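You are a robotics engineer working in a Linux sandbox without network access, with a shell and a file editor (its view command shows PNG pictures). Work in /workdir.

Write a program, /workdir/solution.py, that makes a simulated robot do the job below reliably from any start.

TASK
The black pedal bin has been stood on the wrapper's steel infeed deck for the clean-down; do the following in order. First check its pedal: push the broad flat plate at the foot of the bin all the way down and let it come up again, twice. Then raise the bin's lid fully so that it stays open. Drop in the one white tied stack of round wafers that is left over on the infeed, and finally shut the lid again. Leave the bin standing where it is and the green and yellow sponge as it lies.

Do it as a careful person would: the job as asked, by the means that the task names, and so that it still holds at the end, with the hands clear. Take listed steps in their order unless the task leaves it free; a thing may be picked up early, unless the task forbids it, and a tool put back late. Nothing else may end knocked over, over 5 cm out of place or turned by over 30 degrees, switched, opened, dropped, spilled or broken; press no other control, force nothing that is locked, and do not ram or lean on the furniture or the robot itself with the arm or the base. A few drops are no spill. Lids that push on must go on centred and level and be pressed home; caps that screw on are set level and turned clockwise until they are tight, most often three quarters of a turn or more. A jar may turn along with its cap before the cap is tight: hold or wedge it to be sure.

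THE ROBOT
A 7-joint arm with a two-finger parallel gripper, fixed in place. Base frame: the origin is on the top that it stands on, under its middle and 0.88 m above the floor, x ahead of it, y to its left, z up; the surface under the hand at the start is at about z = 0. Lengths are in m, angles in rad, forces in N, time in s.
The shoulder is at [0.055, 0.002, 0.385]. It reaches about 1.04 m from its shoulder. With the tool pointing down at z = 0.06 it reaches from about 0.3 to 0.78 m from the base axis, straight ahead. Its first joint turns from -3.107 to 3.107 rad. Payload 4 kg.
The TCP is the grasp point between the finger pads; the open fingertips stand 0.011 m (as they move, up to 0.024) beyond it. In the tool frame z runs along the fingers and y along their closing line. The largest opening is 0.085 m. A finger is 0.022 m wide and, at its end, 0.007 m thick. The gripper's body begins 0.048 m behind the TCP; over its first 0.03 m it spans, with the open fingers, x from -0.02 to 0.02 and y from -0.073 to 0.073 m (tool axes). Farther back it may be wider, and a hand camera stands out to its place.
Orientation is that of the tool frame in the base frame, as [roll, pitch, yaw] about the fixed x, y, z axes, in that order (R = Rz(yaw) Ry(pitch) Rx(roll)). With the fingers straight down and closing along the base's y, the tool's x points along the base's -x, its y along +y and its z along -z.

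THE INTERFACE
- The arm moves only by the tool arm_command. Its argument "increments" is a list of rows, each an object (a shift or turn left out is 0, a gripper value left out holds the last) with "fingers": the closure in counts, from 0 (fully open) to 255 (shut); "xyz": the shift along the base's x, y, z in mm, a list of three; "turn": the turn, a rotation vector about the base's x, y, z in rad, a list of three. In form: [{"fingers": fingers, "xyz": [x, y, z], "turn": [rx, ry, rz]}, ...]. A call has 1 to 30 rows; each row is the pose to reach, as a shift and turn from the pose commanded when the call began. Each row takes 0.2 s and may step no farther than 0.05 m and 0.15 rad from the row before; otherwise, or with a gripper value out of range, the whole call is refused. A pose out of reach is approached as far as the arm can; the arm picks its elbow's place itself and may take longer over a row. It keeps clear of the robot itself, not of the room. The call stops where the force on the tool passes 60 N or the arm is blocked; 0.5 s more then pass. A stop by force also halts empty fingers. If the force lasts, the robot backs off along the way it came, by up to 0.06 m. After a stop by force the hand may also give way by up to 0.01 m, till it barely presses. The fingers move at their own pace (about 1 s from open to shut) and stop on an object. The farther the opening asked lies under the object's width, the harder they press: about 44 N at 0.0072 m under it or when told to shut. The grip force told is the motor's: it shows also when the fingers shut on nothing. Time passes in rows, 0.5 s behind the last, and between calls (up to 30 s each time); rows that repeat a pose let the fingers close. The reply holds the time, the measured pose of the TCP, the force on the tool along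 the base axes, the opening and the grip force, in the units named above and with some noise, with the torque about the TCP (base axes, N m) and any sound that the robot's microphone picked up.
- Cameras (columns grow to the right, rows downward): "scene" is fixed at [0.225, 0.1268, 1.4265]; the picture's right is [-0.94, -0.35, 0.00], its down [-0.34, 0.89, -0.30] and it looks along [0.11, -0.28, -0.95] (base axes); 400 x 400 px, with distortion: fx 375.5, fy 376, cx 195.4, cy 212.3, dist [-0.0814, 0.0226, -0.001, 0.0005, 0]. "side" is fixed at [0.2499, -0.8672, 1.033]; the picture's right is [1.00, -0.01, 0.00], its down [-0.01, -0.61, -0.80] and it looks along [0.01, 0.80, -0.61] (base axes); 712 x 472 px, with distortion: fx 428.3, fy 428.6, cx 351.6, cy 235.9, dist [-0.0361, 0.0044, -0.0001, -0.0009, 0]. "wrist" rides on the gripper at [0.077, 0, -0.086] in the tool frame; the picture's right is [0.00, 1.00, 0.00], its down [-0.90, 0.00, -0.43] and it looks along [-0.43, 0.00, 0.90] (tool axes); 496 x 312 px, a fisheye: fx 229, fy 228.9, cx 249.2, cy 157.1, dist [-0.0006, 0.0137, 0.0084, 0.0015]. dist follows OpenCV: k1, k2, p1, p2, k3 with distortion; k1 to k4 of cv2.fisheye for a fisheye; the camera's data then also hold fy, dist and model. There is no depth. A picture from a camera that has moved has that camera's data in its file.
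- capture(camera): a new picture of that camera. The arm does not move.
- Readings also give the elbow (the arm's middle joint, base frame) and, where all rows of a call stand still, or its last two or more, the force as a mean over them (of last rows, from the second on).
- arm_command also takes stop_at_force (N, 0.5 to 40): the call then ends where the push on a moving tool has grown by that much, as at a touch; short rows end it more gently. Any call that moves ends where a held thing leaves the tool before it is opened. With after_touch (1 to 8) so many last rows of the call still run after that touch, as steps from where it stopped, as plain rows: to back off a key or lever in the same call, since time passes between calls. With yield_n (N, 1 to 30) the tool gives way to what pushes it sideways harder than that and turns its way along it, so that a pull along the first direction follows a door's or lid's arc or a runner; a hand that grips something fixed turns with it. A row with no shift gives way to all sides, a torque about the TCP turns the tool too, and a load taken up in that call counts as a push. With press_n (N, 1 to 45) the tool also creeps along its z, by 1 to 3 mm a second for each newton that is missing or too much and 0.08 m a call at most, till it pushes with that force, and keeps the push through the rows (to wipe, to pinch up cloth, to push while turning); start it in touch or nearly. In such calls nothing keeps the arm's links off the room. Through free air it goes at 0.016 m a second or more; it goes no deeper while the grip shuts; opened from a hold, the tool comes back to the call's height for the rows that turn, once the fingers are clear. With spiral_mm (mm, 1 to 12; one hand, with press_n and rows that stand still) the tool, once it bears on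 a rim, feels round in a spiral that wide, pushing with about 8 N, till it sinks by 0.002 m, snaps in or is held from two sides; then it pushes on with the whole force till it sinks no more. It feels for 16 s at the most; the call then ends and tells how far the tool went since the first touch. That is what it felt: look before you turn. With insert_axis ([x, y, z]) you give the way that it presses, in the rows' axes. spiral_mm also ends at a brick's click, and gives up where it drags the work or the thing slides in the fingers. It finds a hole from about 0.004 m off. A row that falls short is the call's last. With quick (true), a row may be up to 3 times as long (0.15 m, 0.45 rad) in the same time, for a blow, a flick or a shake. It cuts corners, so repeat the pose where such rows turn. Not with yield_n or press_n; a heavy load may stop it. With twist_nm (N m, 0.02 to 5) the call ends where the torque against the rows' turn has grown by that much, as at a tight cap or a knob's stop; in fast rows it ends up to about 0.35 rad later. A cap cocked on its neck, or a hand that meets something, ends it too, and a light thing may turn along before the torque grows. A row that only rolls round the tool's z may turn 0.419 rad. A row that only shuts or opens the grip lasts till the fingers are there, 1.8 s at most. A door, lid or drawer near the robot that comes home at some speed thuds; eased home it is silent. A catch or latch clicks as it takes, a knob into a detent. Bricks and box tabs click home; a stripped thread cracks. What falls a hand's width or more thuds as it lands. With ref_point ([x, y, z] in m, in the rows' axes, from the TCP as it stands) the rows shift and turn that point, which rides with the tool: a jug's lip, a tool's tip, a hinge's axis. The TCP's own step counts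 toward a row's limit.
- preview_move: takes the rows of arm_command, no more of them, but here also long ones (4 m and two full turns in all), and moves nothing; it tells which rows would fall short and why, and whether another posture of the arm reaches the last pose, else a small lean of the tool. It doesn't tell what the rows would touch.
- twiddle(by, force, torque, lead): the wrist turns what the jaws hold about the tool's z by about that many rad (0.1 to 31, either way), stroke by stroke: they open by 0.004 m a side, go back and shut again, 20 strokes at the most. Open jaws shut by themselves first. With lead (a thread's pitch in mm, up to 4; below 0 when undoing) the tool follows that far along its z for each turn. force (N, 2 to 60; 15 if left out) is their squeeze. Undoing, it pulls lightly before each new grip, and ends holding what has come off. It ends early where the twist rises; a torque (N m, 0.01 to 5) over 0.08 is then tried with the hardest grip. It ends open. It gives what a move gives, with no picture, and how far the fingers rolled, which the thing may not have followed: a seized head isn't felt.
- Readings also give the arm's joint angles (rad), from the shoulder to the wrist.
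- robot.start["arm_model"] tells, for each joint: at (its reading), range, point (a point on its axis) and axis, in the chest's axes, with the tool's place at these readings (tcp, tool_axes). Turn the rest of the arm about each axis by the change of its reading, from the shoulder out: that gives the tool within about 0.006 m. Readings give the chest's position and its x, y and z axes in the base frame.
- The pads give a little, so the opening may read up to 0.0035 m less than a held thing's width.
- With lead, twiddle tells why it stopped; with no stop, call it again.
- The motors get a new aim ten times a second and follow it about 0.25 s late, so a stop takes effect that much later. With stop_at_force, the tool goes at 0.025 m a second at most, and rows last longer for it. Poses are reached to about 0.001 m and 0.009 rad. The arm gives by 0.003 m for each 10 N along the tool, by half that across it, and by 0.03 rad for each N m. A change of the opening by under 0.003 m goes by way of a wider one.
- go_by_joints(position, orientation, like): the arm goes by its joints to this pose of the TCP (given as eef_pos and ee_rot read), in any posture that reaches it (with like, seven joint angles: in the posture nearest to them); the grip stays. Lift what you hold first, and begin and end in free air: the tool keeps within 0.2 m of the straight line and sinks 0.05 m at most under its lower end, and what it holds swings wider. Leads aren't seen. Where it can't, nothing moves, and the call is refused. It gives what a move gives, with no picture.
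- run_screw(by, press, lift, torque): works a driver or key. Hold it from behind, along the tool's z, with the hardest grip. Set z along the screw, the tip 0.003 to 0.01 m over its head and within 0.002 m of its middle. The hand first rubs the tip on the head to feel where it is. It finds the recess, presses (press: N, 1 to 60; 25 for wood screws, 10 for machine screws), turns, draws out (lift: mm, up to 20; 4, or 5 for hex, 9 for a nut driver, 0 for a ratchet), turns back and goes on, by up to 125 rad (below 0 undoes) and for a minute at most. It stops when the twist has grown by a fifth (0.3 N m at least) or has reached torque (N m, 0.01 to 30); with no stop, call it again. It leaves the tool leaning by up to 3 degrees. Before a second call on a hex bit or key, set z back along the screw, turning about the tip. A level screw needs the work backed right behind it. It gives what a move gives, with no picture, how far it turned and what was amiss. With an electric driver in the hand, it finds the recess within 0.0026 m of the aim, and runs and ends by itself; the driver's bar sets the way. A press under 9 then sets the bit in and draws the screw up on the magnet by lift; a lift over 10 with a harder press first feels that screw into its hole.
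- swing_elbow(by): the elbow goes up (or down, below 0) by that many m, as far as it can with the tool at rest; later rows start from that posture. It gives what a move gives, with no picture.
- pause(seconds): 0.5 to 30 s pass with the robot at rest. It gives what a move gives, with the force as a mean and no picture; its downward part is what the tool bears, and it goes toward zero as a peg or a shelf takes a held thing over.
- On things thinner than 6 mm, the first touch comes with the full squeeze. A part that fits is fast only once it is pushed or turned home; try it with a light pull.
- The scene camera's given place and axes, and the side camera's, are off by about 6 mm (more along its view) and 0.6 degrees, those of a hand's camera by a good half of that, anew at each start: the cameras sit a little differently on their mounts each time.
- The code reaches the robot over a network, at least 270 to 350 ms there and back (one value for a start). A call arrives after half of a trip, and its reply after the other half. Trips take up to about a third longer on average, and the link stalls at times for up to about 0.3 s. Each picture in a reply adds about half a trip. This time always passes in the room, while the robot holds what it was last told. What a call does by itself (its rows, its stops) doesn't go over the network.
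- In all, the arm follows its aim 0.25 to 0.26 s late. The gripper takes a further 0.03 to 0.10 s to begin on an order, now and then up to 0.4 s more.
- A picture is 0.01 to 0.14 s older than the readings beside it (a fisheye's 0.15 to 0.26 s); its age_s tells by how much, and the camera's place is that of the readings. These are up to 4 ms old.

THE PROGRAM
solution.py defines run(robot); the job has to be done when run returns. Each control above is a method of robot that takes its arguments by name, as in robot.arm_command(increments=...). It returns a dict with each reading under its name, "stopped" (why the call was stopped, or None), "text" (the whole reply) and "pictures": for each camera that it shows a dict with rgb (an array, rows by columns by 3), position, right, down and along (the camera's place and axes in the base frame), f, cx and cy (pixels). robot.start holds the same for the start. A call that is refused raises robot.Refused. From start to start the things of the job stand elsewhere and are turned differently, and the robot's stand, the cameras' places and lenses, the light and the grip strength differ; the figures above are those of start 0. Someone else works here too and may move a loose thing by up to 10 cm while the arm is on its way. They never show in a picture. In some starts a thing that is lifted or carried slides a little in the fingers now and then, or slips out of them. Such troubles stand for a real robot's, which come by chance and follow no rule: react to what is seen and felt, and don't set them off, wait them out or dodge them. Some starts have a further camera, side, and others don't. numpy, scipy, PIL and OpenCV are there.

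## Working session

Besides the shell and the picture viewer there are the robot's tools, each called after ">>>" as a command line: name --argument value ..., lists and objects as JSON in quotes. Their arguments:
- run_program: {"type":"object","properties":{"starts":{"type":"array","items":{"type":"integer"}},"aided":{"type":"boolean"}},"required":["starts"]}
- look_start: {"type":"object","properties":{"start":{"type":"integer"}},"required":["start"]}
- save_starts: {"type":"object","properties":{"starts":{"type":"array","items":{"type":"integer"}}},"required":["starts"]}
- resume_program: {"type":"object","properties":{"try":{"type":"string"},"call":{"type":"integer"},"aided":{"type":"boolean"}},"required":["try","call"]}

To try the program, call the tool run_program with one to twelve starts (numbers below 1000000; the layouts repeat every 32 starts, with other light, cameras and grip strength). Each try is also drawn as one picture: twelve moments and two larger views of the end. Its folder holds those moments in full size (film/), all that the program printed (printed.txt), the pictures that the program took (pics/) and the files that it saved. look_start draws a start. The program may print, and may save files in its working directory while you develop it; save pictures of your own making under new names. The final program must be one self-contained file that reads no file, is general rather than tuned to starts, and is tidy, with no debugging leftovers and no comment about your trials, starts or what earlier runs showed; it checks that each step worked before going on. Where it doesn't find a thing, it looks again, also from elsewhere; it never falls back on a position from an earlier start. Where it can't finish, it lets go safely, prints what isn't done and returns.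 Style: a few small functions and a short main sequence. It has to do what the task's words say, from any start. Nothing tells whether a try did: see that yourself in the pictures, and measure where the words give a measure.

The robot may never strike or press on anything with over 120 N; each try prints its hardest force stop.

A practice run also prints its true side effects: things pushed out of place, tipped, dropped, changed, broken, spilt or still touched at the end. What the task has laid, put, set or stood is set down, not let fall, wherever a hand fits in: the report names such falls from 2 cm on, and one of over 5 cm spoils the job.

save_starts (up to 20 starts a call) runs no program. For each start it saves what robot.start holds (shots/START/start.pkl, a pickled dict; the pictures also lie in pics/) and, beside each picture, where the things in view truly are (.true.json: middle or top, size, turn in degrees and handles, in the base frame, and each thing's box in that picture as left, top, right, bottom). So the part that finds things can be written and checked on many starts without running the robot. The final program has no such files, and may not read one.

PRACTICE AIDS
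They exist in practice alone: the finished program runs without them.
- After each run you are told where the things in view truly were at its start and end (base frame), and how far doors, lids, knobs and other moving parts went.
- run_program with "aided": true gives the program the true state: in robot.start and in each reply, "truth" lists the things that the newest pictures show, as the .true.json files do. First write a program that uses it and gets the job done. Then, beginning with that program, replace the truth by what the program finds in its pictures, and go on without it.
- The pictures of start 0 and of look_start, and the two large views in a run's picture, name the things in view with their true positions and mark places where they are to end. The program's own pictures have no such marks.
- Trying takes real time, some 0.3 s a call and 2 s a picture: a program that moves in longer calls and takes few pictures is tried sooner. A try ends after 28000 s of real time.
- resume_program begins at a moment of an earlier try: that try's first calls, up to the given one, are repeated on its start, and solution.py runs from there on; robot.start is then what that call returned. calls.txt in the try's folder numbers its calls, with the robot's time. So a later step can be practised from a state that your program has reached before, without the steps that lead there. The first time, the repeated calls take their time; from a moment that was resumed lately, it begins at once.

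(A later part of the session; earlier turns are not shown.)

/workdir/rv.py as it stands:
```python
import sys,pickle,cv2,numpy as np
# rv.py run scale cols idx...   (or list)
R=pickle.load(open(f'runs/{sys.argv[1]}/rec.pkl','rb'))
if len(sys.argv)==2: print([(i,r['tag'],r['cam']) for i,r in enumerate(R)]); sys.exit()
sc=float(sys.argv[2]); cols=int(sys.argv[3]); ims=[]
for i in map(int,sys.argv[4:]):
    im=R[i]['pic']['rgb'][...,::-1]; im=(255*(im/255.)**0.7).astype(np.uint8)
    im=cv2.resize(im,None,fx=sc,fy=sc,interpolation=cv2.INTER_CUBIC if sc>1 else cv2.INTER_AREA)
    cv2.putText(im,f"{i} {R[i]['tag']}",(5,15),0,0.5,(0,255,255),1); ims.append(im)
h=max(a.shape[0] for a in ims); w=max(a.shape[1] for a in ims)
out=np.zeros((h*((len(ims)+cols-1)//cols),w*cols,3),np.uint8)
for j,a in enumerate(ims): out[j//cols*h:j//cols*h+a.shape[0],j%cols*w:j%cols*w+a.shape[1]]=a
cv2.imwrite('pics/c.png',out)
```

```bash
cd /workdir && f(){ cat runs/020_start$1/log.txt | grep -v "climb\|^== see\|plan_carry\|== plan" | sed 's/stopped in row/STOP/; s/array//g; s/  gap/ gap/; s/ q \[[^]]*\]//; s/the force on the tool//' | cut -c1-130; }; f 96; echo; f 98 | tail -15; echo;  f 104 | tail -32 | grep -v go_by; f 99 | tail -7; python rv.py 020_start98 0.8 4 3 4 5 7; cp pics/c.png pics/a.png; python rv.py 020_start99 0.8 4 2 5 6 7; cp pics/c.png pics/b.png; python rv.py 020_start104 0.8 4 5 6 7 9; python -c "
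import cv2,numpy as np
cv2.imwrite('pics/c.png',np.vstack([cv2.imread(f'pics/{x}.png')[:250,:1584] for x in 'abc']))"
```

```text
  pic 0 scene {'n lid': -0.0, 'stack': [0.689, 0.188, 0.037]}
  pic 1 scene {'n lid': -0.0, 'stack': [0.689, 0.188, 0.037]}
=> plan_grasp [ 0.  0. 57.]
go_by_ t 5.1 p [0.2522, -0.2508, 0.5996] F [-0.1, 0.0, 0.2] gap 0.0848 0.0   
go_by_ t 7.1 p [-0.0576, -0.3189, 0.6591] F [-0.1, 0.7, -1.1] gap 0.0848 0.1   
go_by_ t 13.1 p [0.1378, -0.6059, 0.3024] F [0.0, -0.7, 0.1] gap 0.0848 0.1   
go_by_ t 16.1 p [0.5833, -0.3449, 0.2067] F [-0.1, -0.9, -0.7] gap 0.0848 0.0   
go_by_ t 19.8 p [0.6895, 0.1874, 0.128] F [0.5, -0.1, -0.2] gap 0.0848 0.0  thud 
pause t 21.1 p [0.6894, 0.1874, 0.1277] F [0.1, 0.2, -0.3] gap 0.0848 0.0   
  pic 1 wrist {'n lid': -0.0, 'stack': [1.26, 0.441, -0.842], ' rail': 0.0}
  pic 2 scene {'n lid': -0.0, 'stack': [1.316, 0.477, -0.842], ' rail': 0.0}

=> plan_grasp [  0.   0. -57.]
go_by_ t 91.2 p [0.6222, -0.2993, 0.1272] F [0.0, -0.2, 0.3] gap 0.0853 0.1   
pause t 92.5 p [0.6219, -0.2997, 0.1272] F [0.0, -0.4, -0.5] gap 0.0853 0.0   
  pic 7 wrist {'n lid': -0.0, 'stack': [0.622, -0.3, 0.037], ' rail': 0.0}
== pick_stack
arm_co t 94.2 p [0.6224, -0.3008, 0.1272] F [0.5, -0.1, -0.4] gap 0.0853 0.1   
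arm_co t 98.2 p [0.6224, -0.3001, 0.0558] F [-0.7, 0.8, 0.2] gap 0.0853 0.2 STOP 9:  chang  
== roll_clear
arm_co t 99.9 p [0.6226, -0.3003, 0.0558] F [-2.4, 1.4, 5.7] [-0.01, 0.05, -0.05] gap 0.0856 0.8   
arm_co t 101.0 p [0.6227, -0.299, 0.0566] F [0.8, -1.1, 0.2] gap 0.0852 0.1   
arm_co t 104.0 p [0.6226, -0.287, 0.0635] F [-0.2, -2.0, 2.0] gap 0.0852 0.0 STOP 11:  chan  
=> roll_clear None
arm_co t 106.3 p [0.622, -0.2863, 0.1506] F [0.0, 0.3, -0.2] gap 0.0852 0.1   
=> pick_stack False
arm_co t 107.4 p [0.622, -0.2864, 0.1502] F [-0.8, 0.1, -0.5] gap 0.0852 0.2   

  pic 8 scene {'n lid': -0.0, 'stack': [0.635, 0.347, 0.044], ' rail': 0.0}
=> plan_grasp [ 0.  0. 57.]
pause t 116.0 p [0.6356, 0.3473, 0.1346] F [-0.3, -0.7, 0.2] gap 0.085 0.0   
  pic 8 wrist {'n lid': -0.0, 'stack': [0.635, 0.347, 0.044], ' rail': 0.0}
== pick_stack
arm_co t 117.5 p [0.6337, 0.347, 0.1335] F [0.0, 0.9, 0.8] gap 0.085 0.1   
arm_co t 122.0 p [0.6363, 0.3475, 0.0555] F [-1.1, 0.1, 1.8] gap 0.085 0.5 STOP 9:  chang  
== roll_clear
arm_co t 123.6 p [0.6372, 0.347, 0.0549] F [-0.7, -0.4, 3.6] [-0.16, -0.11, 0.0] gap 0.0855 0.4   
arm_co t 124.6 p [0.6354, 0.3468, 0.0569] F [0.2, 0.6, 0.2] gap 0.0853 0.0   
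arm_co t 128.2 p [0.6108, 0.3691, 0.0599] F [-0.3, 0.4, 0.0] gap 0.0853 0.3   
=> roll_clear None
arm_co t 130.4 p [0.6094, 0.3691, 0.15] F [0.0, -0.6, -0.5] gap 0.0853 0.1   
=> pick_stack False
arm_co t 131.4 p [0.6096, 0.3692, 0.15] F [0.3, 0.5, -0.1] gap 0.0853 0.1   
  pic 9 scene {'n lid': -0.0, 'stack': [0.605, 0.354, 0.044], ' rail': 0.0}
=> plan_grasp [ 0.  0. 57.]
pause t 135.3 p [0.6051, 0.3546, 0.1341] F [-0.5, 1.0, 0.3] gap 0.0853 0.0   
  pic 9 wrist {'n lid': -0.0, 'stack': [0.605, 0.354, 0.044], ' rail': 0.0}
== pick_stack
arm_co t 136.8 p [0.6055, 0.3532, 0.134] F [-0.6, -0.4, -0.2] gap 0.0853 0.1   
arm_co t 141.0 p [0.6049, 0.3543, 0.0559] F [0.0, 0.0, 0.7] gap 0.0853 0.1 STOP 10:  chan  
== roll_clear
arm_co t 142.6 p [0.6051, 0.3543, 0.0558] F [-1.2, -0.6, 5.3] [-0.1, -0.01, -0.04] gap 0.0856 0.5   
arm_co t 143.6 p [0.6053, 0.3543, 0.0579] F [-0.6, 0.1, -0.3] gap 0.0852 0.1   
arm_co t 147.2 p [0.5917, 0.3738, 0.0606] F [1.5, -1.5, -0.2] gap 0.0852 0.1 STOP 13:  chan  
=> roll_clear None
arm_co t 149.4 p [0.591, 0.3739, 0.1499] F [0.4, 0.2, -0.1] gap 0.0852 0.1   
=> pick_stack False
arm_co t 150.4 p [0.5909, 0.3739, 0.1499] F [-0.4, -0.1, -0.8] gap 0.0852 0.1   
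arm_co t 115.1 p [0.6708, 0.3098, 0.1334] F [0.0, 0.6, -0.4] gap 0.0848 0.1   
arm_co t 119.5 p [0.6696, 0.3108, 0.0476] F [-1.9, 0.9, 4.7] gap 0.0854 1.8   
arm_co t 120.8 p [0.6701, 0.3109, 0.0484] F [-1.0, 0.4, 6.1] gap 0.0844 19.9   
arm_co t 123.1 p [0.6705, 0.3111, 0.0498] F [0.2, 0.2, -0.3] gap 0.0852 0.0   
arm_co t 125.4 p [0.6693, 0.3124, 0.1355] F [-0.5, -0.7, -0.4] gap 0.0852 0.1   
=> pick_stack False
arm_co t 126.4 p [0.6694, 0.3123, 0.1353] F [-0.2, -1.2, -0.4] gap 0.0852 0.1   
```

View /workdir/pics/c.png

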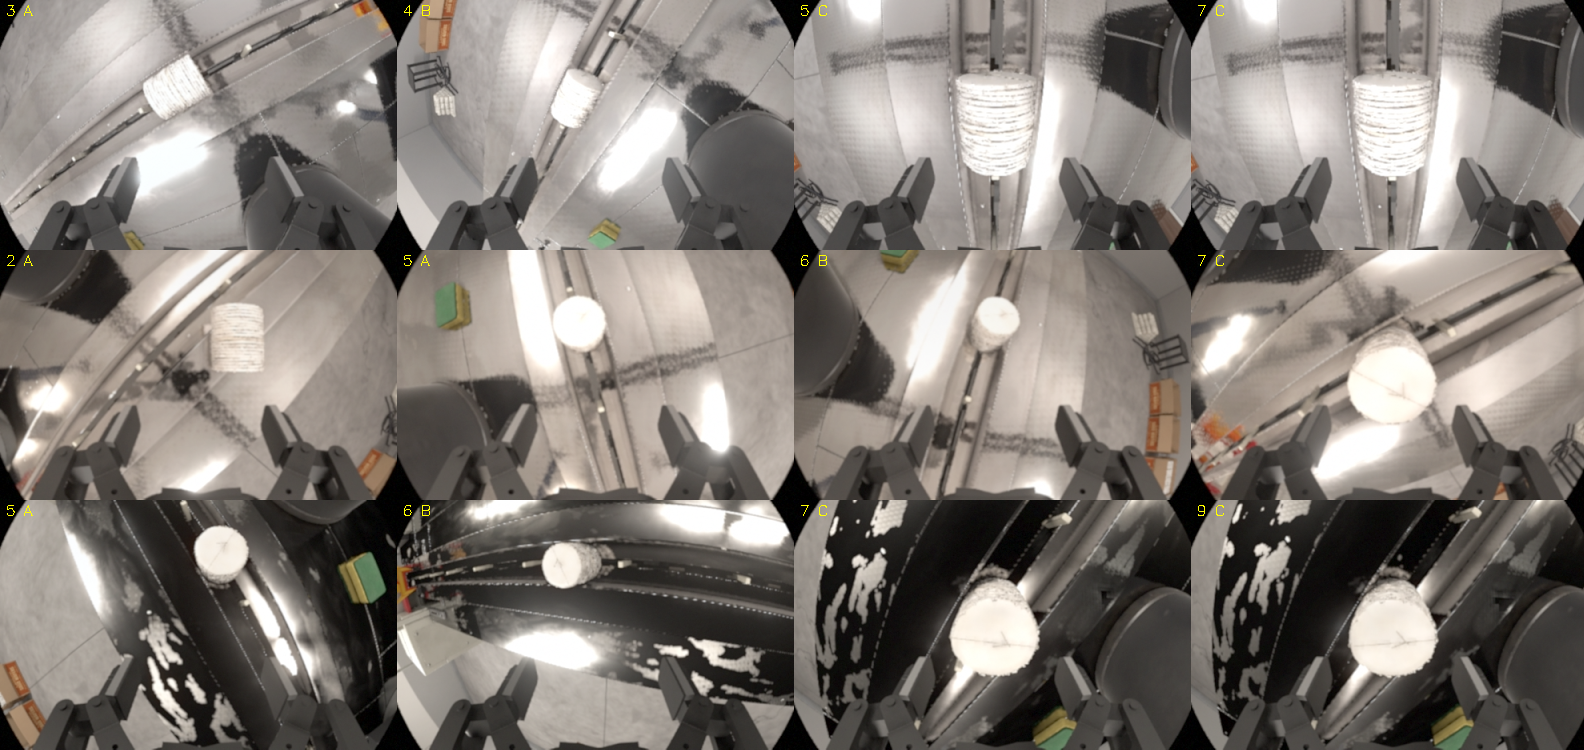

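```bash
cd /workdir && ls && ls dev && cat mk.sh && wc -l dev/*.py && cat dev/core.py dev/sight.py
```

```text
awk.py
crop.py
data.py
dev
dev_aided
feat.pkl
k1.py
lib.py
m.sh
mk.sh
mock.py
mont.py
o2.txt
off.pkl
p1.py
p2.py
p3.py
p4.py
p5.py
pics
rect.py
runs
rv.py
shots
solution.py
start0
t1.py
t10.py
t11.py
t12.py
t13.py
t14.py
t15.py
t16.py
t17.py
t18.py
t19.py
t2.py
t20.py
t21.py
t22.py
t23.py
t24.py
t25.py
t26.py
t3.py
t4.py
t5.py
t6.py
t7.py
t8.py
t9.py
tab.py
v1.py
v2.py
v3.py
vw.py
awk.py
base.py
binfit.py
camlib.py
core.py
dbg.py
drops.py
drops2.py
e1.py
e2.py
e3.py
e4.py
e5.py
kin.py
paths.py
scen.py
sight.py
stackfit.py
steps.py
stub.py
cd /workdir; cat dev/core.py dev/sight.py dev/paths.py dev/binfit.py dev/stackfit.py dev/steps.py $(for f in "$@"; do echo dev/$f.py; done) > solution.py; python3 -c "exec(open('solution.py').read())"; wc -l solution.py
   44 dev/awk.py
   52 dev/base.py
   89 dev/binfit.py
   16 dev/camlib.py
  315 dev/core.py
   59 dev/dbg.py
   25 dev/drops.py
   33 dev/drops2.py
   18 dev/e1.py
   22 dev/e2.py
   15 dev/e3.py
   45 dev/e4.py
   79 dev/e5.py
   31 dev/kin.py
   98 dev/paths.py
    2 dev/scen.py
  108 dev/sight.py
  147 dev/stackfit.py
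  134 dev/steps.py
   30 dev/stub.py
 1362 total
import itertools
from contextlib import suppress

import cv2
import numpy as np
from scipy.spatial.transform import Rotation

UP = np.array([0.0, 0.0, 1.0])
WIDE = 0.085
BIN_RADIUS, RIM_Z = 0.125, 0.349
LID_OPEN = np.radians(94)

# Spheres round the hand in the tool frame (x, y, z, radius), and the post that the robot's stand carries.
HAND = np.array([
    [0, 0.05, -0.065, 0.028], [0, -0.05, -0.065, 0.028], [0, 0, -0.105, 0.045],
    [0.08, 0, -0.1, 0.022], [-0.045, 0, -0.103, 0.025],
    [0.055, 0.03, -0.155, 0.025], [0.055, -0.03, -0.155, 0.025],
    [0, 0, -0.16, 0.042], [0, 0, -0.21, 0.042], [0, 0, -0.26, 0.05], [0, 0, -0.31, 0.06]])
FINGERS = np.array([[0, 0.045, 0, 0.018], [0, -0.045, 0, 0.018], [0, 0, 0.008, 0.018]])
LOAD = np.array([[0, 0, 0.003, 0.06]])
NO_TIPS = np.zeros((0, 4))
MAST, MAST_HEAD = np.array([-0.072, 0.168, 0.85]), np.array([-0.015, 0.165, 0.845])


class Failed(Exception):
    """A step could not be done."""


class Unreachable(Failed):
    """The arm has no clear way to a place."""


def unit(v):
    return np.asarray(v, float) / np.linalg.norm(v, axis=-1, keepdims=True)


def heading(angle):
    return np.stack([np.cos(angle), np.sin(angle), 0.0 * angle], -1)


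def bearing(v):
    return np.arctan2(v[..., 1], v[..., 0])


def turned(axis, angle):
    return Rotation.from_rotvec(np.asarray(axis) * angle).as_matrix()


def from_post(points, foot, top):
    """How far the points are from an upright line that ends at this height."""
    return np.hypot(np.linalg.norm(points[..., :2] - foot[:2], axis=-1), np.maximum(points[..., 2] - top, 0))


def tool_axes(z, x):
    """The orientation with the fingers along z and the camera's side as near to x as can be."""
    z = unit(z)
    y = unit(np.cross(z, x))
    return np.column_stack([np.cross(y, z), y, z])


def between(first, last, count):
    """So many poses on the straight way from the first pose to the last, which is one of them."""
    shares = np.arange(1, count + 1)[:, None] / count
    spin = Rotation.from_matrix(last[1] @ first[1].T).as_rotvec()
    return list(zip(first[0] + shares * (last[0] - first[0]), turned(spin, shares) @ first[1]))


def subdivide(start, poses, step):
    """The way from start through the poses in rows that shift by this step and turn by 0.1 rad at most."""
    rows = []
    for first, last in zip([start] + list(poses), poses):
        turn = Rotation.from_matrix(last[1] @ first[1].T).magnitude()
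        rows += between(first, last, 1 + int(max(np.linalg.norm(last[0] - first[0]) / step, turn / 0.1)))
    return rows


class Bin:
    """Where the bin stands, which way its pedal points, and how far its lid is raised."""

    def __init__(self, x, y, yaw, lid=0.0):
        self.centre, self.yaw, self.lid = np.array([x, y, 0.0]), yaw, lid
        self.front = heading(yaw)
        self.side = np.cross(UP, self.front)
        self.axes = np.column_stack([self.front, self.side, UP])
        self.hinge = self.at(-BIN_RADIUS, 0, RIM_Z)

    def at(self, front, side, z):
        return self.centre + self.axes @ [front, side, z]

    def with_lid(self, angle):
        return Bin(*self.centre[:2], self.yaw, angle)

    def lid_axes(self, angle):
        """From the hinge to the tab, along the hinge, and out of the lid's top."""
        cos, sin = np.cos(angle), np.sin(angle)
        return self.axes @ [[cos, 0, -sin], [0, 1, 0], [sin, 0, cos]]

    def off_axis(self, points):
        return np.linalg.norm((points - self.centre)[..., :2], axis=-1)

    def distance(self, points):
        """How far the points are from the bin's wall, lid and tab."""
        wall = np.hypot(self.off_axis(points) - 0.12, np.maximum(points[..., 2] - RIM_Z, 0)) - 0.005
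        r, s, n = np.moveaxis((points - self.hinge) @ self.lid_axes(self.lid), -1, 0)
        disc = np.hypot(np.maximum(np.hypot(r - BIN_RADIUS, s) - 0.11, 0), n - 0.016) - 0.02
        tab = np.sqrt((r - 0.262) ** 2 + np.maximum(np.abs(s) - 0.03, 0) ** 2 + n ** 2) - 0.015
        return np.minimum(wall, np.minimum(disc, tab))


class Chain:
    """The arm's kinematics and bulk, for many postures at once."""

    def __init__(self, start):
        model = start["arm_model"]
        chest, origin = np.array(start["chest axes"]).T, np.array(start["chest position"])
        self.at = np.array(model["at"])
        self.low, self.high = np.array(model["range"]).T
        self.points = np.array(model["point"]) @ chest.T + origin
        self.axes = unit(np.array(model["axis"]) @ chest.T)
        self.tcp = chest @ model["tcp"] + origin
        self.tool = Rotation.from_matrix(chest @ np.array(model["tool_axes"]).T).as_matrix()

    def forward(self, q):
        rot, shift = np.tile(np.eye(3), (len(q), 1, 1)), np.zeros((len(q), 3))
        points, axes = [], []
        for i in range(7):
            points.append(rot @ self.points[i] + shift)
            axes.append(rot @ self.axes[i])
            rot = rot @ turned(self.axes[i], q[:, i, None] - self.at[i])
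            shift = points[i] - rot @ self.points[i]
        return rot @ self.tcp + shift, rot @ self.tool, np.stack(points, 1), np.stack(axes, 1)

    def solve(self, q, p, rot, rounds, free=np.ones(7)):
        """The least change of the free joints that reaches the poses, and by how much it misses."""
        for _ in range(rounds):
            tcp, tool, points, axes = self.forward(q)
            miss = np.hstack([p - tcp, 0.3 * Rotation.from_matrix(rot @ tool.transpose(0, 2, 1)).as_rotvec()])
            jac = np.concatenate([np.cross(axes, tcp[:, None] - points), 0.3 * axes], 2) * free[:, None]
            step = (jac @ np.linalg.solve(jac.transpose(0, 2, 1) @ jac + 2e-4 * np.eye(6), miss[..., None]))[..., 0]
            q = q + step / np.maximum(1, np.abs(step).max(1, keepdims=True) / 0.4)
        return q, np.linalg.norm(miss, axis=1)

    def postures(self, p, rot):
        """Elbow-up postures for each pose, with the index of the pose that each is for."""
        swivels = [-0.9, -0.45, 0.0, 0.45, 0.9]
        index = np.repeat(np.arange(len(p)), len(swivels))
        wrist = (p - 0.31 * rot[:, :, 2] - self.points[0])[index]
        q = np.tile([0, 0.4, 0, 1.3, 0, 1.0, 0], (len(index), 1))
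        q[:, 0], q[:, 2] = bearing(wrist), np.tile(swivels, len(p))
        q, _ = self.solve(q, p[index], rot[index], 30, np.array([1, 1, 0, 1, 1, 1, 1]))
        flipped = q * [1, 1, 1, 1, 1, -1, 1] + np.pi * np.array([0, 0, 0, 0, 1, 0, 1])
        return (np.vstack([q, flipped]) + np.pi) % (2 * np.pi) - np.pi, np.tile(index, 2)

    def slack(self, q):
        """How far the joints are from their ends, and the elbow from being straight."""
        return np.minimum(np.minimum(q - self.low, self.high - q).min(1), q[:, 3] - 0.25)

    def clearance(self, q, bin_, tips):
        """The least gap between the arm, with these spheres at its tips, and the bin, the deck and its own stand."""
        tcp, tool, points, _ = self.forward(q)
        hand = np.vstack([tips, HAND])
        shoulder, elbow, wrist = (points[:, i, None] for i in (1, 3, 5))
        centres = np.concatenate([shoulder + np.linspace(0.4, 0.8, 3)[:, None] * (elbow - shoulder),
                                  elbow + np.linspace(0, 0.85, 6)[:, None] * (wrist - elbow),
                                  tcp[:, None] + hand[:, :3] @ tool.transpose(0, 2, 1)], 1)
        column = from_post(centres, self.points[0], 0.42) - 0.07
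        column[:, :3] = np.inf
        mast = np.minimum(from_post(centres, MAST, MAST[2]) - 0.03, np.linalg.norm(centres - MAST_HEAD, axis=-1) - 0.07)
        # Behind the robot, as seen from the bin, there may be machinery: the arm stays high there.
        rear = np.maximum((centres - self.points[0]) @ unit(bin_.centre) + 0.2, centres[..., 2] - 0.55)
        gaps = np.min([bin_.distance(centres), column, mast, rear, centres[..., 2] - 0.02], axis=0)
        return (gaps - np.r_[np.full(9, 0.058), hand[:, 3]]).min(1)


class Arm:
    """The robot with its latest readings, and the ways to move it."""

    def __init__(self, robot):
        self.robot, self.state, self.chain = robot, robot.start, Chain(robot.start)
        pictures = robot.start["pictures"]
        self.mount = camera_mount(Sight(pictures["wrist"]), self.pose)
        self.first_sights = {camera: Sight(pictures[camera]) for camera in pictures if camera != "wrist"}

    @property
    def pose(self):
        return np.array(self.state["eef_pos"]), Rotation.from_euler("xyz", self.state["ee_rot"]).as_matrix()

    @property
    def joints(self):
        return np.array(self.state["joint angles"])

    def call(self, control, **arguments):
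        self.state = getattr(self.robot, control)(**arguments)
        return self.state["stopped"]

    def look(self):
        """A picture from the hand, once it is at rest."""
        self.call("pause", seconds=0.5)
        p, rot = self.pose
        return Sight(self.picture("wrist"), p + rot @ self.mount)

    def overviews(self):
        return [Sight(self.picture(camera)) for camera in self.first_sights]

    def picture(self, camera):
        return self.robot.capture(camera=camera)["pictures"][camera]

    def grip(self, gap):
        """Sets the fingers to this opening, and gives the opening that they reach."""
        self.call("arm_command", increments=[{"fingers": int(round(255 * (1 - gap / WIDE)))}])
        return self.state["finger_gap"]

    def follow(self, poses, step=0.03, **options):
        """Moves the tool along straight lines through the poses, and tells whether it got to the last."""
        rows = [self.pose] + subdivide(self.pose, poses, step)
        for first in range(0, len(rows) - 1, 30):
            (p0, r0), *part = rows[first:first + 31]
            increments = [{"xyz": (1000 * (p - p0)).tolist(), "turn": Rotation.from_matrix(r @ r0.T).as_rotvec().tolist()}
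                          for p, r in part]
            if self.call("arm_command", increments=increments, **options) or np.linalg.norm(self.pose[0] - part[-1][0]) > 0.015:
                return False
        return True

    def back_out(self, poses, step):
        """Goes back to the first of these poses from a stop somewhere along them."""
        nearest = np.argmin([np.linalg.norm(p - self.pose[0]) for p, _ in poses])
        self.follow(poses[nearest::-1], step)

    def choose(self, paths, bins, costs=0.0, tips=NO_TIPS, start=None):
        """Of paths with equally many poses, the index of the one that the arm follows best, and its first posture.

        bins is the bin, or a list of how it stands at each pose; start is a posture that the arm has to begin in.
        """
        p, rot = (np.array([[pose[part] for pose in path] for path in paths]) for part in (0, 1))
        if start is None:
            q, index = self.chain.postures(p[:, 0], rot[:, 0])
        else:
            q, index = np.tile(start, (len(paths), 1)), np.arange(len(paths))
        way, slack, gap = np.zeros((0, len(q), 7)), np.inf, np.inf
        for k in range(p.shape[1]):
            q, miss = self.chain.solve(q, p[index, k], rot[index, k], 5)
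            slack = np.minimum(slack, self.chain.slack(q))
            gap = np.minimum(gap, self.chain.clearance(q, bins[k] if isinstance(bins, list) else bins, tips))
            good = (miss < 0.002) & (slack > 0.03) & (gap > 0.003)
            if not good.any():
                raise Unreachable("the arm has no clear way to that place")
            way = np.concatenate([way, q[None]])[:, good]
            q, index, slack, gap = q[good], index[good], slack[good], gap[good]
        sag = np.maximum(np.abs(way[..., 1]) - 1.35, -way[..., 1] - 0.5).max(0).clip(0)
        score = (4 * np.minimum(slack, 0.25) + 30 * np.minimum(gap, 0.035) - 0.15 * np.abs(np.diff(way, axis=0)).max(2).sum(0)
                 - sag - 0.2 * np.abs(way[0, :, 2]) - 0.1 * np.abs(way[0, :, 4]) - 0.05 * np.abs(way[0] - self.joints).max(1)
                 - np.broadcast_to(costs, len(paths))[index])
        best = int(np.argmax(score))
        return index[best], way[0, best]

    def route(self, goal, bin_, tips):
        """A short way by the joints to a posture that keeps clear, as its corners."""
        straight = np.linspace(self.joints, goal, 4)
        raised = straight[[0, 0, 3, 3]]
        raised[1:3, 1:4] = 0.1, 0.0, 0.9
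        share = np.linspace(0, 3, 46)
        blend = np.stack([np.interp(share, range(4), row) for row in np.eye(4)], 1)
        ends = self.chain.clearance(straight[[0, 3]], bin_, tips)
        wanted = np.minimum(0.06, np.minimum(ends[0] + 0.03 * share, ends[1] + 0.03 * share[::-1]))
        if (wanted - self.chain.clearance(blend @ straight, bin_, tips)).max() < 0.005:
            return straight[[0, 3]]
        seeds, random = np.array([straight, raised]), np.random.default_rng(0)
        for spread in 0.7 * 0.85 ** np.arange(20):
            noise = random.normal(size=(120, 2, 7)) + random.normal(size=(120, 1, 7))
            tries = np.concatenate([seeds, seeds[random.integers(len(seeds), size=120)]])
            tries[len(seeds):, 1:3] += noise * random.uniform(0, spread, (120, 1, 1))
            tries[:, 1:3] = np.clip(tries[:, 1:3], self.chain.low + 0.03, self.chain.high - 0.03)
            gaps = self.chain.clearance((blend @ tries).reshape(-1, 7), bin_, tips).reshape(len(tries), -1)
            lack = (wanted - gaps).clip(0)
            order = np.argsort(np.linalg.norm(np.diff(tries, axis=1), axis=2).sum(1) + 80 * lack.max(1) + 3 * lack.sum(1))
            seeds = tries[order[:4]]
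            if spread < 0.3 and lack[order[0]].max() < 0.01:
                break
        if gaps[order[0]].min() < min(0.012, ends.min() - 0.004):
            raise Unreachable("the arm has no clear way to that posture")
        return seeds[0]

    def travel(self, goal, bin_, tips=FINGERS):
        """Goes by the joints to a posture, in legs on which the tool's way is nearly straight."""
        corners = self.route(goal, bin_, tips)
        legs = list(zip(corners, corners[1:]))
        while legs:
            first, last = legs.pop(0)
            if not self.take_leg(first, last):
                if np.abs(last - first).max() < 0.1:
                    raise Failed("the arm refused a move")
                legs[:0] = [(first, (first + last) / 2), ((first + last) / 2, last)]

    def take_leg(self, first, last):
        """Goes from one posture to the next if that can be done in one go."""
        tcp, tool, _, _ = self.chain.forward(np.linspace(first, last, 15))
        bulge = np.linalg.norm(tcp - np.linspace(tcp[0], tcp[-1], 15), axis=1).max()
        if bulge > 0.12 or min(tcp[0, 2], tcp[-1, 2]) - tcp[:, 2].min() > 0.03:
            return False
        try:
            stopped = self.call("go_by_joints", position=tcp[-1].tolist(), like=last.tolist(),
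                                orientation=Rotation.from_matrix(tool[-1]).as_euler("xyz").tolist())
        except self.robot.Refused:
            return False
        if stopped:
            raise Failed("the arm was stopped on its way: " + stopped)
        return True

    def view(self, bin_, target, positions):
        """A picture of the target, clear of the fingers, from the one of these places that suits the arm best."""
        rots = [(position, tool_axes(target - position, heading(roll)) @ turned([0, 1, 0], 0.3))
                for position in positions for roll in np.radians(np.arange(0, 360, 30))]
        paths = [[(position - rot @ self.mount, rot)] for position, rot in rots]
        self.travel(self.choose(paths, bin_, 0.3 * (np.arange(len(paths)) // 12), FINGERS)[1], bin_)
        return self.look()


class Sight:
    """A picture with its camera, and the thin edges, the brightness and the fine grain in it."""

    def __init__(self, picture, position=None):
        self.camera = picture
        self.axes = np.array([picture[axis] for axis in ("right", "down", "along")])
        self.position = np.array(picture["position"]) if position is None else position
        smooth = cv2.GaussianBlur(np.sqrt(picture["rgb"].mean(2).astype(np.float32)), (0, 0), 0.8)
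        dx, dy = cv2.Sobel(smooth, -1, 1, 0), cv2.Sobel(smooth, -1, 0, 1)
        slope = np.hypot(dx, dy) + 1e-6
        ridges = cv2.Canny((1000 * dx).astype(np.int16), (1000 * dy).astype(np.int16), 1, 1, L2gradient=True) > 0
        self.strength = ridges * slope ** 2 / (slope ** 2 + (3 * np.median(slope)) ** 2)
        self.direction = np.arctan2(-dx, dy)
        light = np.log(picture["rgb"].min(2).astype(np.float32) + 8)
        grain = cv2.GaussianBlur(np.abs(light - cv2.medianBlur(light, 3)), (0, 0), 1.5)
        self.light = cv2.GaussianBlur(light, (0, 0), 1.5)
        self.grain = np.tanh(np.log(0.5 + 0.5 * grain / (np.median(grain) + 1e-4)) / 0.7)

    def project(self, points):
        camera, k = self.camera, self.camera["dist"]
        x, y, z = np.moveaxis((points - self.position) @ self.axes.T, -1, 0)
        if camera["model"] == "fisheye":
            off = np.hypot(x, y) + 1e-9
            angle = np.arctan2(off, z)
            scale = angle * np.polyval([*k[::-1], 1], angle ** 2) / off
        else:
            z = np.maximum(z, 1e-6)
            scale = np.polyval([k[1], k[0], 1], ((x * x + y * y) / z ** 2).clip(max=1.5)) / z
        return np.stack([camera["cx"] + camera["f"] * scale * x, camera["cy"] + camera["fy"] * scale * y], -1)

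    def agreement(self, strokes, blur, sided=False):
        """How well sets of strokes (pairs of points) lie along edges: 1 on clear ones, 0 in clutter.

        If sided, the brighter side has to be on the strokes' right.
        """
        first, last = np.moveaxis(self.project(strokes), -2, 0)
        turns = 1 if sided else 2
        edges = np.dstack([self.strength * wave(turns * self.direction) for wave in (np.cos, np.sin)])
        field = sample(2.5 * blur * cv2.GaussianBlur(edges, (0, 0), blur), (first + last) / 2)
        angle = turns * np.arctan2(*np.moveaxis(last - first, -1, 0)[::-1])
        return (field[..., 0] * np.cos(angle) + field[..., 1] * np.sin(angle)).mean(1)


def sample(image, pixels, border=cv2.BORDER_CONSTANT):
    return cv2.remap(image, pixels.astype(np.float32), None, cv2.INTER_LINEAR, borderMode=border)


def line(*corners, pieces=1):
    """A line through the corners, cut into short strokes."""
    points = np.concatenate([np.linspace(a, b, pieces, endpoint=False) for a, b in zip(corners, corners[1:])] + [corners[-1:]])
    return np.stack([points[:-1], points[1:]], 1)


def ring(radius, z):
    return line(*[radius * heading(angle) + z * UP for angle in np.linspace(0, 2 * np.pi, 41)])


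def mirrored(*lines):
    strokes = np.concatenate(lines)
    return np.concatenate([strokes, strokes * [1, -1, 1]])


def grid(*ranges):
    return np.stack(np.meshgrid(*ranges), -1).reshape(-1, len(ranges)).astype(float)


def climb(match, guess, steps, blurs):
    """The best state near the guess, found on ever finer grids, and its score."""
    for level, blur in enumerate(blurs):
        tries = guess + grid(*[np.arange(-2, 3) * step / 1.6 ** level if step else [0] for step in steps])
        scores = match(tries, blur)
        guess = tries[np.argmax(scores)]
    return guess, scores.max()


def scan(match, states, blur):
    return np.concatenate([match(part, blur) for part in np.array_split(states, 1 + len(states) // 4000)])


def search(match, guess, spans, steps, blurs):
    """The best state within these spans of the guess, and its score."""
    states = guess + grid(*[np.arange(-round(span / step), round(span / step) + 1) * step if span else [0]
                            for span, step in zip(spans, steps)])
    return climb(match, states[np.argmax(scan(match, states, blurs[0]))], np.array(steps) / 2, blurs)


def peaks(scores, places, apart, count):
    """So many of the best places, each this far at least from the others."""
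    for _ in range(count):
        best = places[np.argmax(scores)]
        scores = np.where(np.linalg.norm(places - best, axis=1) < apart, -np.inf, scores)
        yield best


def camera_mount(sight, pose):
    """Where the hand's camera truly sits in the tool frame, judged by where it shows the open gripper's edges."""
    p, rot = pose
    edges = mirrored(line((11, 43.8, 10), (11, 43.8, -23), pieces=8), line((11, 49.3, 2), (11, 49.3, -23), pieces=4),
                     line((10, 42.5, 11), (-10, 42.5, 11), (-10, 42.5, -24), pieces=4),
                     line((17, 0, -53.5), (17, 7, -51.4), (17, 13, -51.4), pieces=3),
                     line((17, 31, -45.5), (17, 22, -55.8), pieces=6), line((17, 67.5, -44), (17, 66.3, -56), pieces=4)) / 1000

    def match(mounts, blur):
        return sight.agreement(sight.position + (edges - mounts[:, None, None]) @ rot.T, blur)

    return search(match, (sight.position - p) @ rot, 3 * [0.016], 3 * [0.002], (2, 1.5, 1, 1, 1))[0]
```

```bash
cd /workdir && cat dev/paths.py dev/binfit.py
```

```text
STACK_RADIUS, STACK_HALF = 0.037, 0.044


def tip_length(gap):
    """How far the fingertips stand beyond the TCP at this opening."""
    return 0.024 - 0.013 * (gap / WIDE) ** 2


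def pedal_path(bin_, tilt, lean):
    """Shut fingers before the pedal, just over it, and at the end of its travel."""
    z = unit(-UP - np.tan(tilt) * bin_.front - np.tan(lean) * bin_.side)
    return [(bin_.at(front, 0, height) - tip_length(0) * z, tool_axes(z, bin_.front))
            for front, height in ((0.185, 0.14), (0.159, 0.062), (0.159, 0.018))]


class Fork:
    """A way of holding half-open fingers astride the lid's tab all through its swing.

    slants are the hand's turn from the front toward the hinge's axis and leans its lean toward the lid's top, each
    at the shut and at the open lid; sign tells which way round the hand is.
    """

    def __init__(self, slants, leans, sign):
        self.slants, self.leans, self.sign = np.radians(slants) * sign, np.radians(leans), sign
        self.gap = 0.034 + 0.038 * np.abs(self.leans).max()
        self.cost = 0.7 * np.abs(self.leans).sum() + 0.1 * np.ptp(self.slants)

    def pose(self, bin_, angle, back=0.0):
        """The pose at which the lower finger bears the lid at this angle, drawn back by so many metres."""
        slant, lean = (np.interp(angle, [0, LID_OPEN], ends) for ends in (self.slants, self.leans))
        out, side, normal = bin_.lid_axes(angle).T
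        aside = np.sin(slant)
        flat = np.cos(slant) * out + aside * side
        z = -np.cos(lean) * flat - np.sin(lean) * normal
        across = np.cos(lean) * normal - np.sin(lean) * flat
        dip = (0.013 + 0.008 * abs(aside)) * np.tan(max(lean, 0))
        lower_tip = (bin_.hinge + (0.257 + 0.011 * abs(aside)) * out + 0.015 * aside ** 3 * side
                     + (0.0015 - dip) * normal + self.gap * np.sin(min(lean, 0)) * flat)
        return (lower_tip + self.gap / 2 * across - (tip_length(self.gap) + back) * z,
                tool_axes(z, self.sign * np.cross(flat, normal)))

    def way_in(self, bin_, angle):
        """Before the tab of a lid at this angle, and astride it without touching."""
        loose = angle - np.interp(angle, [0, LID_OPEN], np.radians([2, 3.5]))
        return [self.pose(bin_, loose, 0.05), self.pose(bin_, loose)]


def plan_fork(arm, bin_, goal):
    """The fork that the arm can best keep up while it swings the lid to this angle, and its first posture."""
    forks = [Fork((low, high), (above, -below), sign) for sign, low, high, above, below in itertools.product(
        (1, -1), (-35, -15, 10, 35, 55, 75, 90), (40, 60, 80), (0, 18, 35), (0, 18, 32)) if above < 30 or low > 50]
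    angles = np.r_[bin_.lid, np.linspace(bin_.lid, goal, 9), goal]
    paths = [[fork.pose(bin_, angle, back) for angle, back in zip(angles, [0.05] + 9 * [0] + [0.05])] for fork in forks]
    index, posture = arm.choose(paths, [bin_.with_lid(a) for a in angles], [fork.cost for fork in forks])
    return forks[index], posture


def grasp_path(stack, roll, pitch, sign):
    """Open fingers before the stack, round it, and lifted. The hand is rolled round its axis and pitched along it."""
    centre, axis = stack
    z = np.cos(pitch) * turned(axis, roll) @ unit(axis[2] * axis - UP) + np.sin(pitch) * axis
    rot = tool_axes(z, sign * axis)
    grip = centre - max(0.0, STACK_RADIUS / np.cos(pitch) + 0.012 * np.tan(abs(pitch)) - 0.043, 0.028 * abs(roll) - 0.012) * z
    return [(grip - 0.09 * z, rot), (grip, rot), (grip - 0.04 * z * [1, 1, 0] + 0.1 * UP, rot)]


def plan_grasp(arm, bin_, stack):
    """The most upright hold on the stack that the arm reaches, and its first posture."""
    holds = np.array(list(itertools.product(np.radians(np.arange(-40, 41, 8)), np.radians(np.arange(-50, 51, 10)), (1, -1))))
    index, posture = arm.choose([grasp_path(stack, *hold) for hold in holds], bin_, holds[:, :2] ** 2 @ [4, 1.2])
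    return holds[index], posture


def carry_path(bin_, start, sweep, low, spin, tilt):
    """Over the deck to a place beside the bin, up there, and in at its mouth.

    On the way the hand sweeps round the bin by an angle, and that share of it while it is still low.
    """
    rot = tool_axes(np.tan(tilt) * unit(bin_.centre) - UP, heading(spin))
    corners = np.array([(1, 0, 0, start[0][2], 0), (0, 1, low, 0.14, 0.5), (0, 1, low, 0.45, 0.9), (0, 1, 1, 0.45, 1),
                        (0, 0, 1, 0.45, 1), (0, 0, 1, 0.31, 1)])
    far, beside, swept, height, done = (np.interp(range(24), (0, 7, 11, 16, 21, 23), column) for column in corners.T)
    angle = bearing(start[0] - bin_.centre) + sweep * swept
    radius = far * bin_.off_axis(start[0]) + beside * (0.28 + 0.07 * np.cos(angle - bin_.yaw).clip(max=0) ** 2)
    places = bin_.centre + radius[:, None] * heading(angle) + height[:, None] * UP
    places += done[:, None] * (0.008 * bin_.front - 0.012 * rot[:, 0] * [1, 1, 0])
    return list(zip(places, turned(Rotation.from_matrix(rot @ start[1].T).as_rotvec(), done[:, None]) @ start[1]))


def plan_carry(arm, bin_, start):
    """The lowest and shortest way into the bin that the arm can follow from a pose near its present one."""
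    ways = np.array(list(itertools.product(
        np.radians(np.arange(-125, 126, 25)), (0, 1), np.radians(np.arange(0, 360, 40)), np.radians([0, 12, 24]))))
    paths = [carry_path(bin_, start, *way) for way in ways]
    costs = np.abs(ways[:, 0]) * (0.9 - 0.4 * ways[:, 1]) + ways[:, 3]
    return paths[arm.choose([path[2:] for path in paths], bin_, costs, LOAD, arm.joints)[0]]


# The bin's edges in its own frame: toward the pedal, sideways and up.
RIM = ring(0.1245, 0.356)
TAB = mirrored(line((0.124, 0.038, 0.354), (0.142, 0.035, 0.354), pieces=4), line((0.144, 0.03, 0.354), (0.144, 0, 0.354), pieces=5))
PEDAL = mirrored(line((0.135, 0.047, 0.044), (0.169, 0.047, 0.044), pieces=4), line((0.175, 0.04, 0.044), (0.175, 0, 0.044), pieces=5))
FRONT = np.concatenate([TAB, PEDAL])

# What shows of it with the lid shut and open: the edges, whether they swing, their weight, and their least score.
SHUT_PARTS = [(RIM, False, 0.5, 0.35), (FRONT, False, 0.5, 0.23), (TAB, False, 0.0, 0.1)]
OPEN_PARTS = [(ring(0.1235, 0.348), True, 0.4, 0.4), (ring(0.115, 0.347), False, 0.4, 0.3), (TAB, True, 0.2, -1)]


def bin_match(sight, edges, swings=False):
    """How well these edges of the bin fit the picture, as a function of its states: x, y, yaw and the lid's angle."""
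    def match(states, blur):
        hinge = np.array([-BIN_RADIUS, 0, RIM_Z])
        swung = (edges - hinge) @ turned([0, 1, 0], swings * states[:, 3:])[:, None] + hinge
        return sight.agreement(swung @ turned(UP, -states[:, 2:3])[:, None] + states[:, None, None, :3] * [1, 1, 0], blur)
    return match


def see_bin(sight, guess):
    """The bin, open or shut, if the picture shows it near the guess."""
    for parts, lid in ((OPEN_PARTS, LID_OPEN), (SHUT_PARTS, 0.0)):
        matches = [(bin_match(sight, edges, swings), weight, least) for edges, swings, weight, least in parts]
        state, _ = search(lambda states, blur: sum(weight * match(states, blur) for match, weight, _ in matches),
                          np.r_[guess.centre[:2], guess.yaw, lid], (0.11, 0.11, 0.1, 0), (0.008, 0.008, 0.1, 0.06 * bool(lid)),
                          (4, 2.5, 1.5, 1, 1, 1))
        if all(match(state[None], 1)[0] > least for match, _, least in matches):
            return Bin(*state)
    return None


def view_bin(arm, bin_, attempt=0):
    """A picture of the shut bin from over its pedal or of the open one aslant; later attempts favour other places."""
    if bin_.lid:
        target, places = (-0.09, 0, 0.44), [(0.12, 0.16, 0.62), (0.15, 0.16, 0.58), (0.15, 0.1, 0.62), (0.15, 0, 0.58)]
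    else:
        target, places = (0.07, 0, 0.35), [(0.19, 0, 0.6), (0.18, 0, 0.55), (0.18, 0.06, 0.58), (0.16, 0.11, 0.56)]
    nearer = -np.sign(bin_.side @ bin_.centre)
    positions = [bin_.at(front, nearer * side, z) for front, side, z in np.roll(places, -attempt, 0)]
    return arm.view(bin_.with_lid(LID_OPEN) if attempt else bin_, bin_.at(*target), positions)


def look_at_bin(arm, bin_):
    """Measures the bin anew, and again from a place that suits it better if it is not as expected."""
    for attempt in range(5):
        seen = None
        with suppress(Unreachable):
            seen = see_bin(view_bin(arm, bin_, attempt), bin_)
        if seen and bool(seen.lid) == bool(bin_.lid) and np.linalg.norm(seen.centre - bin_.centre) < 0.03:
            return seen
        bin_ = seen or bin_.with_lid(0.0 if bin_.lid else LID_OPEN)
    raise Failed("the bin could not be made out")


def find_front(arm, sights, rim):
    """The bin with this rim, once its tab and pedal are seen from close by."""
    yaws = np.radians(np.arange(0, 360, 3))
    signs = 0
    for sight in sights:
        own_rim, _ = search(bin_match(sight, RIM), rim, (0.024, 0.024, 0, 0), (0.006, 0.006, 0, 0), (2, 1.5, 1))
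        signs += bin_match(sight, FRONT)(own_rim + grid([0], [0], yaws, [0]), 1.3)
    for front in peaks(signs, heading(yaws), 0.35, 4):
        guess = Bin(*rim[:2], bearing(front))
        with suppress(Unreachable):
            seen = see_bin(view_bin(arm, guess), guess)
            if seen:
                return seen
    return None


def find_bin(arm):
    """Looks for the lid's round rim in the fixed cameras, and goes to see it from above."""
    places = grid(*2 * [np.arange(-0.95, 0.95, 0.012)], [0], [0])
    places = places[np.abs(np.linalg.norm(places, axis=1) - 0.6) < 0.35]
    sights = list(arm.first_sights.values())
    for _ in range(2):
        for place in peaks(sum(scan(bin_match(sight, RIM), places, 2.5) for sight in sights), places, 0.12, 2):
            guess = Bin(*place)
            with suppress(Unreachable):
                top = arm.view(guess, guess.at(0, 0, RIM_Z), [guess.centre - back * unit(guess.centre) + 0.66 * UP for back in (0.03, 0.09, 0.15)])
                rim, score = search(bin_match(top, RIM), place, (0.1, 0.1, 0, 0), (0.008, 0.008, 0, 0), (4, 2.5, 1.5, 1, 1))
                bin_ = score > 0.35 and find_front(arm, sights + [top], rim)
                if bin_:
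                    return bin_
        sights = arm.overviews() + [arm.look()]
    raise Failed("the bin was not found")
```

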